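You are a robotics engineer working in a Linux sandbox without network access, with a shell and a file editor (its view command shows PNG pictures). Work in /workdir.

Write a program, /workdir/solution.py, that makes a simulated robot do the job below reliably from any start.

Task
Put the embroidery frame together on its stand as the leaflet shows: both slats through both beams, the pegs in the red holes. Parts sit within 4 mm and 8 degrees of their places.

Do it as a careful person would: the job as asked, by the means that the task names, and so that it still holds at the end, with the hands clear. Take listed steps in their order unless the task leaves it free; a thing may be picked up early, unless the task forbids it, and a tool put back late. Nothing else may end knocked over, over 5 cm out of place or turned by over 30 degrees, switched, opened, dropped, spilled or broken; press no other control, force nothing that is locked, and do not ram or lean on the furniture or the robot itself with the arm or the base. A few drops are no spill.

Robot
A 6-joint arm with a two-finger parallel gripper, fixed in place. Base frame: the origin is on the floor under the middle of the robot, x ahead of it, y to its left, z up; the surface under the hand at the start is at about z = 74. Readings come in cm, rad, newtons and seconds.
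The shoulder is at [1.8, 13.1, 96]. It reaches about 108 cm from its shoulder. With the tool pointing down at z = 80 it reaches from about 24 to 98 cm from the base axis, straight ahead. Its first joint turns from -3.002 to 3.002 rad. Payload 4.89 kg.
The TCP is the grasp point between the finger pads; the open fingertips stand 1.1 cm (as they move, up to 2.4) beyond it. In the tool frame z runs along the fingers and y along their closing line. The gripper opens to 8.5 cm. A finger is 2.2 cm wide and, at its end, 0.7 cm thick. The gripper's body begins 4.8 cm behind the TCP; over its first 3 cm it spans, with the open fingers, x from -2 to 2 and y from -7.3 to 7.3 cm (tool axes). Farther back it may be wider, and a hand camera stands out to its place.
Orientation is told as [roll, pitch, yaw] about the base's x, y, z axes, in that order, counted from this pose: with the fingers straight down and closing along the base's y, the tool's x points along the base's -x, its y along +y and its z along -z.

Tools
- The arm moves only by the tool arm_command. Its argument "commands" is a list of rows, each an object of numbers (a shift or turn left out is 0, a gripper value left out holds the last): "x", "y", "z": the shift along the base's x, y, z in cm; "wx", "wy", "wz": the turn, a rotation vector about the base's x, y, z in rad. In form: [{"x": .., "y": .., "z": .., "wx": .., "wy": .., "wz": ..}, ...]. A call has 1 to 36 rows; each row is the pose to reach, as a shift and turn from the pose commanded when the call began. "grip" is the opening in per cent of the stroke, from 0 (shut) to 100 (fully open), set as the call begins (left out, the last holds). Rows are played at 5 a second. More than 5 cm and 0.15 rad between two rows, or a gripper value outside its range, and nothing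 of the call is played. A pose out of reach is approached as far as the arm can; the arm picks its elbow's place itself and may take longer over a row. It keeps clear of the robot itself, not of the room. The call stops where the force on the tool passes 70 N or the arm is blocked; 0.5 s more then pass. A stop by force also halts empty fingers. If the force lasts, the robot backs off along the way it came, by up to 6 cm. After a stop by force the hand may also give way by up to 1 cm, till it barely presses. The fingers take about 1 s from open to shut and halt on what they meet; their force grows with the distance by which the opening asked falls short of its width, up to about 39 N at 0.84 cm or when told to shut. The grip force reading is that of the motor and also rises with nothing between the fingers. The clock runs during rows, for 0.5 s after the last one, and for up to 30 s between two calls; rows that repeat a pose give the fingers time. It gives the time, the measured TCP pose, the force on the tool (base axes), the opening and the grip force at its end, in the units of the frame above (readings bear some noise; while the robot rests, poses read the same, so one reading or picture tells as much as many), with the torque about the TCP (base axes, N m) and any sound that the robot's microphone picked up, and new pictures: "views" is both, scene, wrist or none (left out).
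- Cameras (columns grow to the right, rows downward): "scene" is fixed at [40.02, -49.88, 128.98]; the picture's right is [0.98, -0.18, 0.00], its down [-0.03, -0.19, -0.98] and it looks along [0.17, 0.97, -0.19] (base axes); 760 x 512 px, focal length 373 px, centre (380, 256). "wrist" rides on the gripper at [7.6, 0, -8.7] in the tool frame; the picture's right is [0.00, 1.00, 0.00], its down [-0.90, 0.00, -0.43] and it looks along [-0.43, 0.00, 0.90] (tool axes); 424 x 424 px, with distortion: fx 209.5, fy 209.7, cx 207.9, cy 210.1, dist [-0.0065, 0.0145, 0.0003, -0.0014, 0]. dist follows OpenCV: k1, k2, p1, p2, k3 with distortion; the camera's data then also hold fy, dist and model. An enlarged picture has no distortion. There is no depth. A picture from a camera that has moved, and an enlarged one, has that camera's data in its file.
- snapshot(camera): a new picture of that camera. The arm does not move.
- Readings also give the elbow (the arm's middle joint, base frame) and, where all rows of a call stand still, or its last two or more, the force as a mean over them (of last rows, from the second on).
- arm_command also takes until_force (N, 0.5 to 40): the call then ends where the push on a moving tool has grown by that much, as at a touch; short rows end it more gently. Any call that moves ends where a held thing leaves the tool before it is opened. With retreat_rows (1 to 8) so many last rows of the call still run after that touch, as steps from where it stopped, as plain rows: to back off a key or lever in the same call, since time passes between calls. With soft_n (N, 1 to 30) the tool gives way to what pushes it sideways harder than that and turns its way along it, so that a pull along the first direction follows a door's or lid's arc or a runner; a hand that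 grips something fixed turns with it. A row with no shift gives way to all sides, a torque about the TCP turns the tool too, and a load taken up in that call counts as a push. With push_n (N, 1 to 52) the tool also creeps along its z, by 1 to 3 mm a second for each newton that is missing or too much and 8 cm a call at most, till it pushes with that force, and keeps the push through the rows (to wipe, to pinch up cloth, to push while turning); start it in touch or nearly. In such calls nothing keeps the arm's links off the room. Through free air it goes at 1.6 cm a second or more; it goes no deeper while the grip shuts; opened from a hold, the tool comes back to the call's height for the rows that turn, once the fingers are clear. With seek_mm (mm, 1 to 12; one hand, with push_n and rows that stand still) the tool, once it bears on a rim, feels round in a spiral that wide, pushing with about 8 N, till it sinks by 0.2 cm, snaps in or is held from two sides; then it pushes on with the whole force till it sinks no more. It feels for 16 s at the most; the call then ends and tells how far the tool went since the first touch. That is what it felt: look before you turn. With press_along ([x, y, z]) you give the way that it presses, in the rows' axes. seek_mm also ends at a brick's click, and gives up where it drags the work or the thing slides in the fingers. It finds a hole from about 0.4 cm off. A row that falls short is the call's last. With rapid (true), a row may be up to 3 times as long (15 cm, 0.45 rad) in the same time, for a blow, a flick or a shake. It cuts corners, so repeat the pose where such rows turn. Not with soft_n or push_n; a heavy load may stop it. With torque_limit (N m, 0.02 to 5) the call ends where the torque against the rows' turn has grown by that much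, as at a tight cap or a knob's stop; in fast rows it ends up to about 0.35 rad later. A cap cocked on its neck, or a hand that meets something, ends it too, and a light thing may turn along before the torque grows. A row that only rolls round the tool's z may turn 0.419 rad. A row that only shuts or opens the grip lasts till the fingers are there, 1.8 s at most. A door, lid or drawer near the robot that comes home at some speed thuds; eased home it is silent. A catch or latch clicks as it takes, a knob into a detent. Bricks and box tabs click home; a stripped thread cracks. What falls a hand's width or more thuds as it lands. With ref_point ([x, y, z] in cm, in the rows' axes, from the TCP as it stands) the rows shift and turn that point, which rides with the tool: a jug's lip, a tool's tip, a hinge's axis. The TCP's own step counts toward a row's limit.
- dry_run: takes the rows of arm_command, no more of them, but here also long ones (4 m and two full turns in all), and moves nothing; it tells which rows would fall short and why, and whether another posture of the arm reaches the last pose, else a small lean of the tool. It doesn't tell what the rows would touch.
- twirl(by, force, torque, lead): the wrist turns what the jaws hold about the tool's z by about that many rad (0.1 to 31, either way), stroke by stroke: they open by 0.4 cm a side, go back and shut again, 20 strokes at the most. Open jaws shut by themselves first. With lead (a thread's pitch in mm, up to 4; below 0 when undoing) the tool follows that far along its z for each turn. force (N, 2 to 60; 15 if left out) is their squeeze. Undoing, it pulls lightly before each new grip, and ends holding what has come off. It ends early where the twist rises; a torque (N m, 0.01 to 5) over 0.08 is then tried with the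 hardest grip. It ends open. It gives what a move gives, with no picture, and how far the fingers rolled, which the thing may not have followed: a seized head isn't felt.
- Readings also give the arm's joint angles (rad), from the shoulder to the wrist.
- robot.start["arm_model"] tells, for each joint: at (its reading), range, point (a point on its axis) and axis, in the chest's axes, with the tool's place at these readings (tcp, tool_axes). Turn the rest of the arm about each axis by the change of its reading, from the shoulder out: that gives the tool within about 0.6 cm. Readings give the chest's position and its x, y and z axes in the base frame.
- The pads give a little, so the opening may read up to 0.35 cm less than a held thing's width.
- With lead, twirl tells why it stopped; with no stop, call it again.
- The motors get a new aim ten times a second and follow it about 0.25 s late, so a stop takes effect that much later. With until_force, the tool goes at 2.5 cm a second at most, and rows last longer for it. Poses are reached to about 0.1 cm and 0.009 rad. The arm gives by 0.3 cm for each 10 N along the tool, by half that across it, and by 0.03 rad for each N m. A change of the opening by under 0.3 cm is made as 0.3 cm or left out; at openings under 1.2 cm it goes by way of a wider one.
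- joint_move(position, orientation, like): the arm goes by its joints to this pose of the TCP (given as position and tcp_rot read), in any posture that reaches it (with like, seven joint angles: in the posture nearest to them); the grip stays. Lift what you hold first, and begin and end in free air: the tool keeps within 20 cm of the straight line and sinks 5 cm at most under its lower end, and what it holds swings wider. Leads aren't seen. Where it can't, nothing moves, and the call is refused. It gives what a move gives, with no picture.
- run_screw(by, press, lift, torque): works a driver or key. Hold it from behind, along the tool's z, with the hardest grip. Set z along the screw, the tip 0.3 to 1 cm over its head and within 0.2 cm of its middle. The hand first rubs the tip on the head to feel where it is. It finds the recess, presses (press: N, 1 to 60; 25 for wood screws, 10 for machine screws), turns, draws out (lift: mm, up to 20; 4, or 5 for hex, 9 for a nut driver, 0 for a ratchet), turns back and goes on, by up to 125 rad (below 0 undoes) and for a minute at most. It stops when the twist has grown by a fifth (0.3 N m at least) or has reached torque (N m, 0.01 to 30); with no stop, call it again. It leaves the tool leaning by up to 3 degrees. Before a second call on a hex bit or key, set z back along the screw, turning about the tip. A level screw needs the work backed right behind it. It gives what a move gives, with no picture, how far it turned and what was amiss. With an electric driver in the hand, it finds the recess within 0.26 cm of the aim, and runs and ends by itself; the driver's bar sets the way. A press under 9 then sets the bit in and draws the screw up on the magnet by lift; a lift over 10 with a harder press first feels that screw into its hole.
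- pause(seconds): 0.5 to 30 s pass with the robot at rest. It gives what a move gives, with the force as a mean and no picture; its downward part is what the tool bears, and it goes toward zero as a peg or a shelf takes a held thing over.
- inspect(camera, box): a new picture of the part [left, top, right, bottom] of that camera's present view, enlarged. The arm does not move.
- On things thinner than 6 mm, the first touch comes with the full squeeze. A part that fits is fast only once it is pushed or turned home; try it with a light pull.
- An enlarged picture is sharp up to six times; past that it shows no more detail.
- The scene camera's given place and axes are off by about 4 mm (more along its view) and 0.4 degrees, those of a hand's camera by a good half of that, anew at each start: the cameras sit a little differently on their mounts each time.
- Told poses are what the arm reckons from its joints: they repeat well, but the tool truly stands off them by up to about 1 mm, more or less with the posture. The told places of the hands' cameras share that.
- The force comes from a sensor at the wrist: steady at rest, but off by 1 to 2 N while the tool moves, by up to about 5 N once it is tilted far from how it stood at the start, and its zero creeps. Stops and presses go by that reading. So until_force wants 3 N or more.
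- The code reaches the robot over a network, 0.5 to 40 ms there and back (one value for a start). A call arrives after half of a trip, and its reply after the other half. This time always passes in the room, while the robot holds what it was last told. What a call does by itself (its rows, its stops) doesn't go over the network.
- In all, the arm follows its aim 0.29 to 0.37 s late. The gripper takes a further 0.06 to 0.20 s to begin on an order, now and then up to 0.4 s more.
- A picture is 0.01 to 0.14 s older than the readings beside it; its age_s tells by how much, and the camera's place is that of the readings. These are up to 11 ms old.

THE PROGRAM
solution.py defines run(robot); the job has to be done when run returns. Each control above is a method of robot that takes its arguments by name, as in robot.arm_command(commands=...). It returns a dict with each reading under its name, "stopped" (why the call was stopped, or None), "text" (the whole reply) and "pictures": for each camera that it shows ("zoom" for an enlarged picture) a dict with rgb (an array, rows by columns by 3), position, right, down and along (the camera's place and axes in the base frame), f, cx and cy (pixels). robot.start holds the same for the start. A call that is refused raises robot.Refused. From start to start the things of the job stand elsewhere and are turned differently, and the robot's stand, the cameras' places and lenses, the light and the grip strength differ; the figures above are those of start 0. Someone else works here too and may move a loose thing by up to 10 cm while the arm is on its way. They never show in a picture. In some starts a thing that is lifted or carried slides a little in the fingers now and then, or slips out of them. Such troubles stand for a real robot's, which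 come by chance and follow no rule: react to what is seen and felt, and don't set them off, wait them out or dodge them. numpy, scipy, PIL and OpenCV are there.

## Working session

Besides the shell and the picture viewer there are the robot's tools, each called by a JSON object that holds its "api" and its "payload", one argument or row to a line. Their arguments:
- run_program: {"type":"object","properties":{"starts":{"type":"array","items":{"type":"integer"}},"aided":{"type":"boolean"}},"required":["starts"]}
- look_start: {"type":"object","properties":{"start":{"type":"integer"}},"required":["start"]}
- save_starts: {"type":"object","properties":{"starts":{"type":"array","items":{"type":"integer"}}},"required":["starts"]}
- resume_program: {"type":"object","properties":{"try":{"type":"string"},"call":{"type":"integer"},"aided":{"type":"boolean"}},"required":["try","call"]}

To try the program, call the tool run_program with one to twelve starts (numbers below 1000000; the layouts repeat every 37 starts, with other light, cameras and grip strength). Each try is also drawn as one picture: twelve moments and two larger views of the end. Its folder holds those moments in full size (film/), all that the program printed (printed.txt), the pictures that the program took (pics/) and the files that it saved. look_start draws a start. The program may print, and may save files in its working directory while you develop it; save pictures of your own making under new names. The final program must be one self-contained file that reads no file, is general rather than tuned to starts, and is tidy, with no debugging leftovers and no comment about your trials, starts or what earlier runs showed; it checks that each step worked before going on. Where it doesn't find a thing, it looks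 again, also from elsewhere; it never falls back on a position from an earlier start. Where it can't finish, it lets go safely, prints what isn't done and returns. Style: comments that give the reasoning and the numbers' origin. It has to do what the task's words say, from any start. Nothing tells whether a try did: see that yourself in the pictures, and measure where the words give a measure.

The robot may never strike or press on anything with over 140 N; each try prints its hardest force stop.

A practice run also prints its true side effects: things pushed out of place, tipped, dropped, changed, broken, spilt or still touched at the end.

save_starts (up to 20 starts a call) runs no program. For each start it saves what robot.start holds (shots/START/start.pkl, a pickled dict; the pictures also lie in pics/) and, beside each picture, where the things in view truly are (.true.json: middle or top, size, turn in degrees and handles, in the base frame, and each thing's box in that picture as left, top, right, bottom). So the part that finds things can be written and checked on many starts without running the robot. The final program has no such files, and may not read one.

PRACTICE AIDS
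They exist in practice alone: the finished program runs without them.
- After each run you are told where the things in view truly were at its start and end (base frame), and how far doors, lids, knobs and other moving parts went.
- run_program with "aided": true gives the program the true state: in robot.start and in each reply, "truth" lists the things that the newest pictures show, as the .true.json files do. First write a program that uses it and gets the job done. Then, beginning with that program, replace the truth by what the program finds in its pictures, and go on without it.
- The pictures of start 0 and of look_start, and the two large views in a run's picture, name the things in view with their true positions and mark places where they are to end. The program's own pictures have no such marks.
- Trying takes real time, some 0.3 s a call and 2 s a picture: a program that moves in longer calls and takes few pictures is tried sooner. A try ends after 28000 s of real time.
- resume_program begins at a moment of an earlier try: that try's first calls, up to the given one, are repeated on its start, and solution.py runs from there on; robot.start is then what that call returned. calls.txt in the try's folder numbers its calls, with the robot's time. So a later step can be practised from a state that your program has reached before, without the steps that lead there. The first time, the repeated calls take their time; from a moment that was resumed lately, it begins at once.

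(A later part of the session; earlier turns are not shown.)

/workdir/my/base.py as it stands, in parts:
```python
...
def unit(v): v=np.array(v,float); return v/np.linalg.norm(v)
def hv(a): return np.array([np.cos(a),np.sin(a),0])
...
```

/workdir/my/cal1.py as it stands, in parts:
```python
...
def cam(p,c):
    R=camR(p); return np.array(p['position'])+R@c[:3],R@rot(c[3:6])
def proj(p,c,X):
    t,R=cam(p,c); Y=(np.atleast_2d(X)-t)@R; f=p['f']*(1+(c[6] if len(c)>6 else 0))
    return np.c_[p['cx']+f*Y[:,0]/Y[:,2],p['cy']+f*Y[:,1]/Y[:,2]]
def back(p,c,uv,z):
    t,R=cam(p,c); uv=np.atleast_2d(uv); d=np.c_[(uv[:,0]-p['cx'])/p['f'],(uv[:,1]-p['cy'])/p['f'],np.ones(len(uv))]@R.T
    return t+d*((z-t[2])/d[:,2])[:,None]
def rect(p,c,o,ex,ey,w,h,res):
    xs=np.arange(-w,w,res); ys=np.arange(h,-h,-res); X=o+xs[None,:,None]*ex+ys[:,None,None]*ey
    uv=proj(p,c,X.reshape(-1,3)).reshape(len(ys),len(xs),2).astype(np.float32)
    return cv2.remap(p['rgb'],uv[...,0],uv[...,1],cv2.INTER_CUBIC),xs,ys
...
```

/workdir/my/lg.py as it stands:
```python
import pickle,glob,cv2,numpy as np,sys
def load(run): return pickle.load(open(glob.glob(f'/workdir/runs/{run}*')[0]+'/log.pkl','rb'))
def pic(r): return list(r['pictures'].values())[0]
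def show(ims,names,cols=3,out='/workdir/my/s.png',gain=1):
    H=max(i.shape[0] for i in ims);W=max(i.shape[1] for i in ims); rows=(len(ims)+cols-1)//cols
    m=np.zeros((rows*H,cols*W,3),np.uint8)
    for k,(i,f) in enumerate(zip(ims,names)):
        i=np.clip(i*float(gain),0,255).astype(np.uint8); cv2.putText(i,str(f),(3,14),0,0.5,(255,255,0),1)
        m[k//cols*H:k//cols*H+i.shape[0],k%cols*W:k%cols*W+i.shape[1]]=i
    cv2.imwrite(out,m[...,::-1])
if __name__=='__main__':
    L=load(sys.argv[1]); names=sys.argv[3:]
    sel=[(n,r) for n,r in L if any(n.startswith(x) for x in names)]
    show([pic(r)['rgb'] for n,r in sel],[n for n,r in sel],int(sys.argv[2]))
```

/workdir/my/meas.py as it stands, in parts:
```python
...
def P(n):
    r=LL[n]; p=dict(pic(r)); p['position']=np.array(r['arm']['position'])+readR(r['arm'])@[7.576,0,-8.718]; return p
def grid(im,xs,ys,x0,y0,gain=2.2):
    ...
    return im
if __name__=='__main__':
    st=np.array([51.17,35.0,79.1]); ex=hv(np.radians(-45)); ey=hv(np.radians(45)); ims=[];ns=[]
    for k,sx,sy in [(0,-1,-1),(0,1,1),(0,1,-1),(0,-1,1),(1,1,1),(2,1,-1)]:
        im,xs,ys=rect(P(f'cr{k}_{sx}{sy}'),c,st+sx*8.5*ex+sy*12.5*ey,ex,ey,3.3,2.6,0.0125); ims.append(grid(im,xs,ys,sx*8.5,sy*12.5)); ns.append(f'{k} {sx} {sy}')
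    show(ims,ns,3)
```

View /workdir/my/s.png

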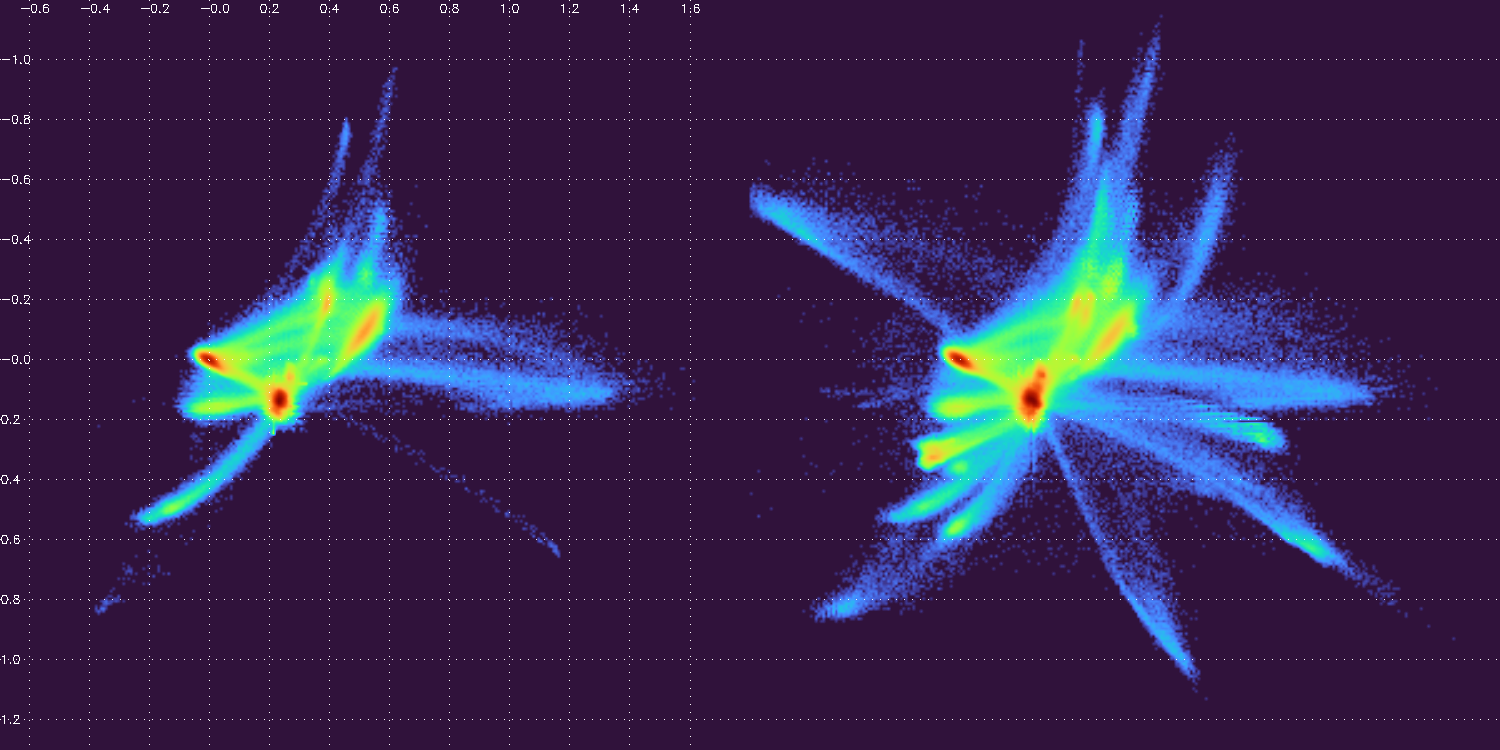

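```bash
cd /workdir; cat > my/prof.py <<'E'
import sys; sys.path.insert(0,'/workdir/my')
from meas import *
from scipy.signal import find_peaks
def edges(p,o,e,t,lo,hi,w=0.4,th=0.12):
    im,xs,ys=rect(p,c,o+e*(lo+hi)/2,e,t,(hi-lo)/2,w,0.005); pr=im.astype(float).mean(0)
    from scipy.ndimage import gaussian_filter1d as g
    d=np.linalg.norm(g(pr,3,axis=0,order=1),axis=1); k,_=find_peaks(d,height=th,prominence=th*.7)
    return [(round(float(xs[i]+(lo+hi)/2),3),round(float(d[i]),1)) for i in k]
def hit(p,uv,o,n):
    t,R=cam(p,c); d=R@np.array([(uv[0]-p['cx'])/p['f'],(uv[1]-p['cy'])/p['f'],1]); return t+d*((o-t)@n)/(d@n)
if __name__=='__main__':
    ex=hv(np.radians(-45.45)); ey=hv(np.radians(44.55))
    for z in (79.1,):
      st=np.array([51.15,35.0,z])
      for k in (0,1,2):
        for sx,sy in [(-1,-1),(1,-1),(-1,1),(1,1)]:
            p=P(f'cr{k}_{sx}{sy}')
            print(k,sx,sy,'Y',edges(p,st+sx*8.4*ex,sy*ey,ex,12.7,14.4,0.8,0.25),'X',edges(p,st+sy*12.3*ey,sx*ex,ey,5.6,11.2,0.3,0.3))
    s1=np.array([69.58,9.83,76.6]); e=hv(np.radians(-57)); n=np.cross(Z,e)
    ims=[];ns=[]
    im,xs,ys=rect(P('tiptop'),c,s1+13*e,e,n,2.8,2,0.01); ims.append(grid(im,xs,ys,13,0,1)); ns.append('tiptop')
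    ims.append(cv2.resize(P('tipside')['rgb'][120:270,150:360],None,fx=2.66,fy=2.66,interpolation=cv2.INTER_CUBIC)); ns.append('side')
    b=np.array([40,66.2,75.5]); ex=hv(np.radians(-44)); ey=hv(np.radians(46))
    im,xs,ys=rect(P('slotA'),c,b-1.5*ex-8.5*ey,ey,Z,2.8,2,0.01); ims.append(grid(im,xs,ys,-8.5,0,3.5)); ns.append('slot')
    show(ims,ns,3)
E
python3 my/prof.py
```

```text
0 -1 -1 Y [(12.725, 0.3), (12.905, 0.5), (13.02, 3.0), (13.08, 2.8), (13.155, 0.3), (14.05, 2.0)] X [(5.62, 0.3), (5.88, 0.4), (5.925, 0.5), (5.985, 4.0), (6.055, 0.5), (6.665, 0.8), (6.725, 6.3), (6.775, 1.0), (6.835, 0.6), (6.885, 3.4), (9.385, 0.3), (9.75, 1.8), (9.98, 3.6), (10.045, 0.5), (10.295, 2.1), (10.99, 1.5), (11.04, 6.4), (11.095, 0.9)]
0 1 -1 Y [(12.775, 0.3), (12.88, 0.4), (13.005, 4.7), (13.065, 5.6), (13.93, 0.6), (13.985, 5.7), (14.03, 12.0), (14.09, 1.5)] X [(5.635, 0.6), (5.68, 0.4), (5.83, 1.9), (5.875, 9.4), (5.94, 0.6), (6.545, 0.7), (6.605, 8.0), (6.66, 0.6), (6.78, 5.2), (6.84, 0.8), (7.07, 0.3), (9.63, 0.5), (9.855, 2.0), (9.95, 0.3), (10.11, 1.0), (10.17, 12.7), (10.225, 0.8), (10.915, 5.8)]
0 -1 1 Y [(12.715, 0.5), (12.905, 0.6), (13.095, 6.5), (13.16, 4.1), (13.225, 0.3), (14.08, 2.5)] X [(5.82, 0.6), (5.93, 0.6), (5.99, 3.7), (6.685, 0.6), (6.735, 5.1), (6.79, 1.0), (6.89, 0.5), (9.675, 0.7), (9.775, 0.6), (9.91, 0.6), (9.995, 3.1), (10.09, 0.3), (10.255, 0.4), (10.31, 2.4), (11.005, 1.7), (11.05, 5.8)]
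0 1 1 Y [(12.715, 0.7), (12.755, 0.7), (12.99, 0.5), (13.095, 6.9), (13.165, 4.9), (13.22, 0.4), (14.01, 0.3), (14.085, 2.9)] X [(5.73, 0.5), (5.795, 1.0), (5.855, 4.1), (5.915, 0.4), (6.53, 0.4), (6.58, 3.2), (6.635, 0.7), (6.76, 1.2), (9.465, 0.7), (9.61, 1.6), (9.75, 0.8), (9.84, 1.8), (10.1, 0.6), (10.15, 4.5), (10.21, 0.7), (10.89, 6.4)]
1 -1 -1 Y [(12.77, 4.1), (12.975, 1.1), (13.025, 7.8), (13.085, 2.8), (13.99, 3.0), (14.045, 4.7), (14.265, 1.2), (14.305, 0.5)] X [(5.69, 0.5), (5.73, 0.8), (5.905, 0.5), (5.955, 5.5), (6.01, 0.6), (6.645, 0.5), (6.695, 6.1), (6.75, 0.6), (6.86, 1.4), (9.595, 0.8), (9.68, 2.0), (9.955, 4.6), (10.285, 3.7), (10.335, 0.4), (11.025, 5.8)]
1 1 -1 Y [(12.74, 3.6), (12.945, 0.6), (12.995, 7.4), (13.06, 3.4), (13.965, 4.1), (14.015, 5.7), (14.08, 1.1), (14.24, 1.0)] X [(5.63, 0.9), (5.675, 0.9), (5.78, 0.4), (5.895, 5.9), (5.95, 0.4), (6.63, 3.8), (6.79, 1.2), (9.47, 0.8), (9.6, 1.9), (9.865, 3.0), (10.145, 0.5), (10.195, 7.8), (10.245, 0.7), (10.93, 5.8)]
1 -1 1 Y [(13.07, 5.2), (13.17, 3.7), (13.23, 0.4), (14.04, 0.8), (14.12, 3.2), (14.205, 1.2), (14.37, 0.6)] X [(5.705, 3.5), (5.795, 1.4), (6.01, 1.6), (6.685, 0.6), (6.75, 3.2), (6.85, 0.6), (6.91, 3.8), (6.97, 0.7), (10.0, 2.0), (10.12, 0.4), (10.33, 1.3), (11.07, 7.9), (11.125, 1.5)]
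1 1 1 Y [(13.03, 5.7), (13.13, 3.1), (13.205, 0.3), (14.0, 1.1), (14.075, 5.1)] X [(5.635, 1.8), (5.695, 0.5), (5.795, 1.0), (5.85, 2.7), (6.575, 1.5), (6.67, 0.6), (6.74, 5.0), (6.81, 0.5), (9.815, 1.4), (10.075, 0.5), (10.145, 3.2), (10.21, 0.5), (10.875, 8.5)]
2 -1 -1 Y [(13.06, 4.3), (13.125, 5.8), (14.035, 4.7), (14.085, 10.8), (14.135, 1.2)] X [(5.875, 0.6), (5.935, 2.4), (6.59, 0.8), (6.645, 9.3), (6.705, 0.7), (6.895, 0.5), (6.995, 3.5), (7.09, 0.4), (7.225, 0.3), (7.33, 0.4), (7.455, 0.4), (10.025, 1.4), (10.075, 7.7), (10.12, 1.1), (10.165, 0.7), (10.21, 8.4), (10.265, 0.5), (10.88, 0.5), (10.94, 8.7), (11.105, 0.3), (11.16, 0.5)]
2 1 -1 Y [(12.73, 0.3), (12.95, 0.6), (13.06, 5.7), (13.155, 0.3), (13.435, 1.1), (13.505, 9.8), (13.58, 0.8)] X [(5.84, 0.8), (5.92, 8.1), (6.01, 0.9), (6.56, 0.3), (6.605, 2.7), (6.675, 11.2), (6.75, 2.2), (8.765, 0.4), (8.925, 0.9), (9.725, 3.1), (9.855, 0.3), (10.175, 1.2), (10.24, 8.8), (10.33, 0.8), (10.9, 1.4), (10.965, 4.5)]
2 -1 1 Y [(12.83, 0.3), (13.035, 3.8), (13.105, 2.2), (14.06, 3.5)] X [(5.88, 0.4), (5.99, 0.3), (6.62, 0.6), (6.675, 3.7), (6.94, 0.4), (7.025, 1.7), (7.47, 0.4), (7.595, 0.5), (10.06, 0.5), (10.115, 3.1), (10.255, 1.0), (10.985, 1.5), (11.035, 0.6)]
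2 1 1 Y [(12.825, 0.4), (13.055, 5.9), (13.125, 3.3), (13.19, 0.3), (13.87, 4.1)] X [(5.81, 0.4), (5.89, 5.7), (5.95, 1.1), (6.635, 2.1), (7.325, 0.3), (8.69, 0.4), (8.8, 0.5), (8.88, 2.8), (8.96, 0.4), (9.55, 0.3), (9.68, 3.6), (9.745, 0.5), (9.81, 0.4), (10.005, 0.3), (10.12, 0.5), (10.205, 3.3), (10.275, 1.0), (10.92, 5.1)]
```

View /workdir/my/s.png

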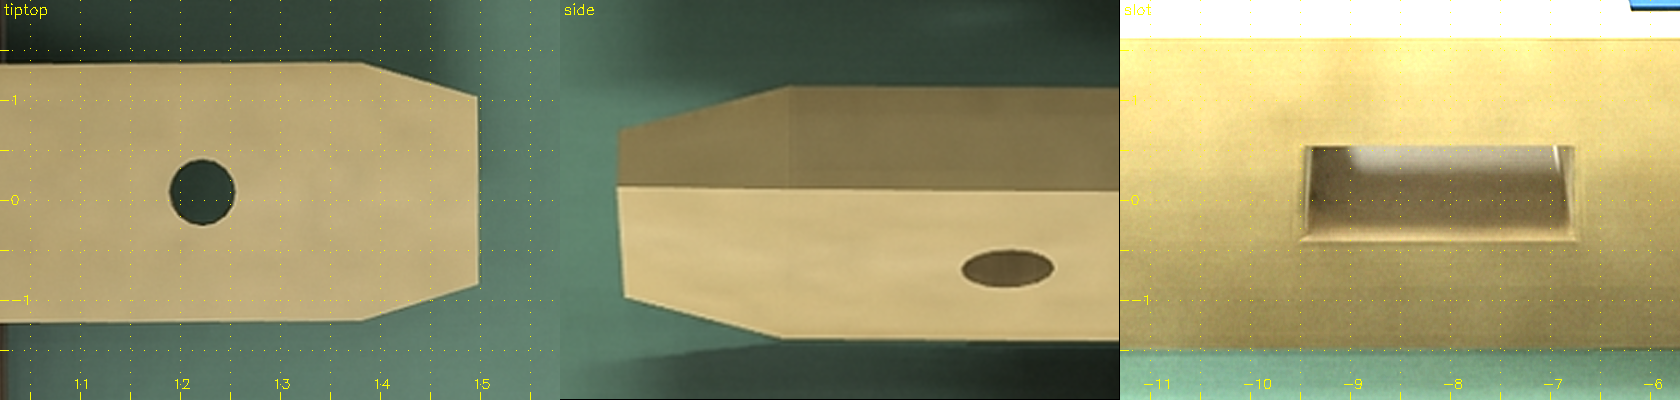

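```bash
cd /workdir; cat > my/ortho.py <<'E'
import sys; sys.path.insert(0,'/workdir/my')
from cal1 import *; from lay import L
ims=[];ns=[]
for s in [1,2,3,4,5,7,8,9,12,15,17,20,21,24,29,31,32,35]:
    d,th=L[s]; p=d['pictures']['scene']; ex=hv(-np.pi/4); ey=hv(np.pi/4)
    st=[t for t in th if t['name']=='frame stand'][0]
    im,xs,ys=rect(p,np.zeros(6),np.array([*st['centre'][:2],74.])+8*ey-10*ex,ex,ey,55,30,0.2)
    ims.append(im); ns.append(s)
show(ims,ns,3)
E
python3 my/ortho.py
```

```text
(no output)
```

View /workdir/my/s.png

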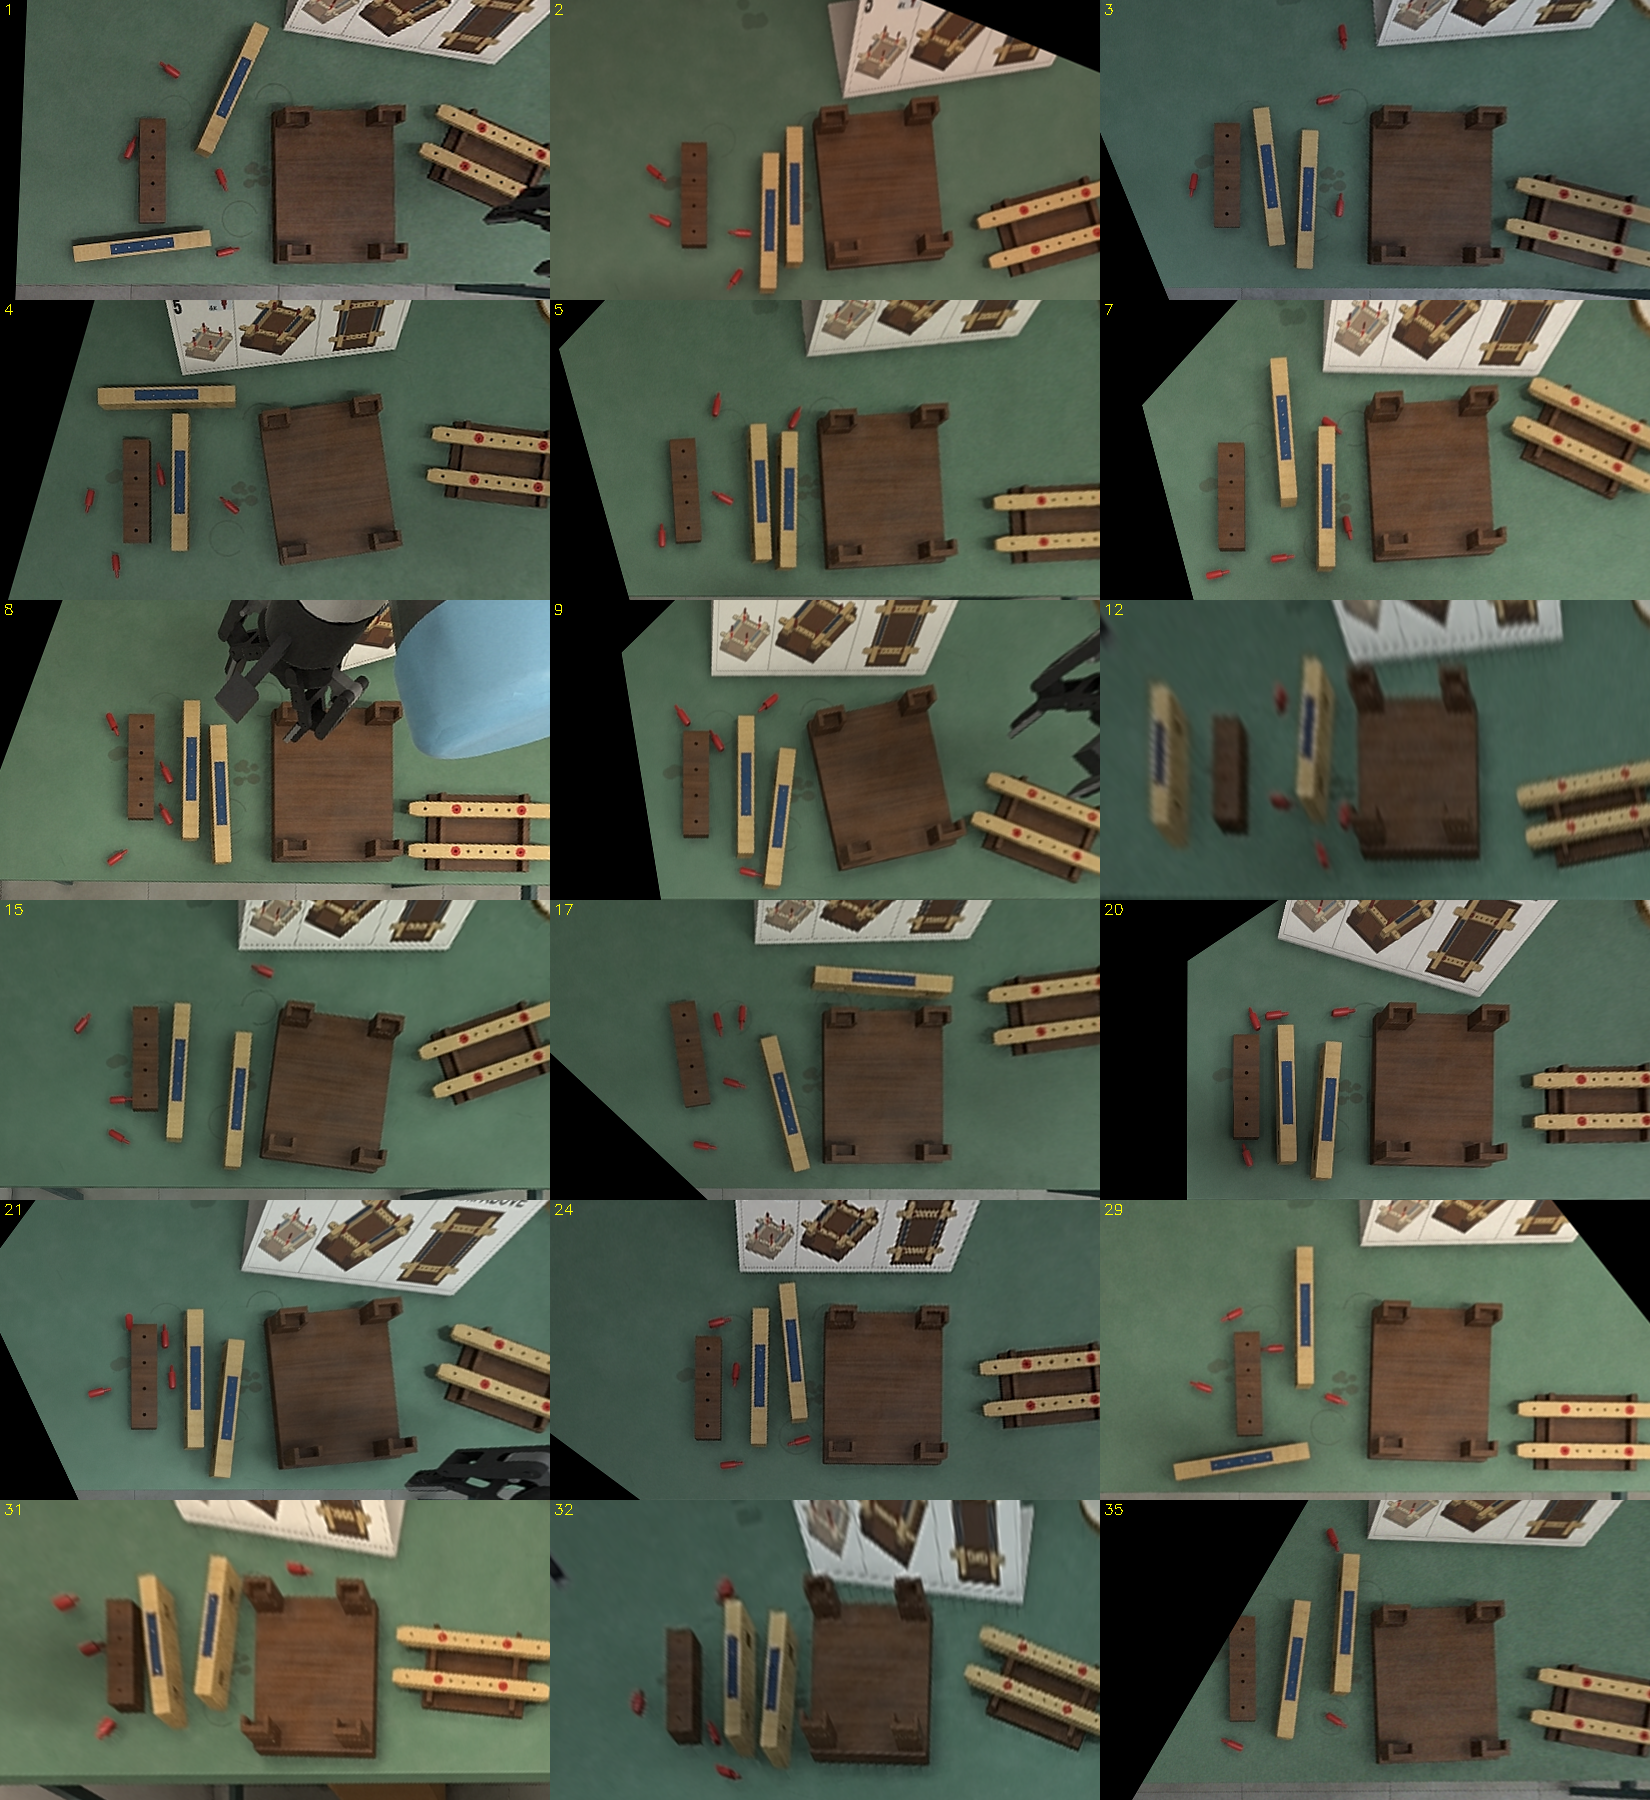

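```bash
cd /workdir; cat > my/leaf.py <<'E'
import sys,json; sys.path.insert(0,'/workdir/my')
from cal1 import *
p=json.load(open('runs/004_start0/pics/001_zoom.json')); c=np.zeros(6)
bl,br,fb=back(p,c,np.array([[107,335],[528,488],[630,411.]]),74.0); print(bl,br,np.linalg.norm(br-bl),np.linalg.norm(fb-br))
e=unit(br-bl); n=np.cross(Z,e)
f=lambda x:np.r_[proj(p,c,bl+n*x[0]+Z*x[1])[0]-[210,44],proj(p,c,br+n*x[0]+Z*x[1])[0]-[635,119]]
s=least_squares(f,[10,20]); print(s.x,s.fun)
# peg, rest, block, strip from run 005
L=dict(load('005'))
from meas import grid
ims=[]
p=pic(L['peg']); X=back(p,c,np.array([[530,577],[760,722.]])-[424,424],74.7); e=unit(X[0]-X[1])
im,xs,ys=rect(p,c,X.mean(0),e,np.cross(Z,e),2.8,2,0.01); ims.append(grid(im,xs,ys,0,0,1.3)); print(p['position'])
p=pic(L['slat']); e=hv(np.radians(-62))
im,xs,ys=rect(p,c,np.array([82.1,26.3,75.9]),e,np.cross(Z,e),11.2,8,0.04); ims.append(grid(im,xs,ys,0,0,1.6))
p=pic(L['beam']); e=hv(np.radians(-35))
im,xs,ys=rect(p,c,np.array([22.3,63.5,77.1]),e,np.cross(Z,e),14,10,0.05); ims.append(grid(im,xs,ys,0,0,1.3))
show(ims,'abc')
E
python3 my/leaf.py
```

```text
[71.14904486 76.16936069 74.        ] [95.32928021 42.8454834  74.        ] 41.172376408743396 18.09576226326858
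[14.96212445 25.56175779] [-0.12749917  0.14493554  0.14886575 -0.1080459 ]
[41.2  67.32 96.65]
```

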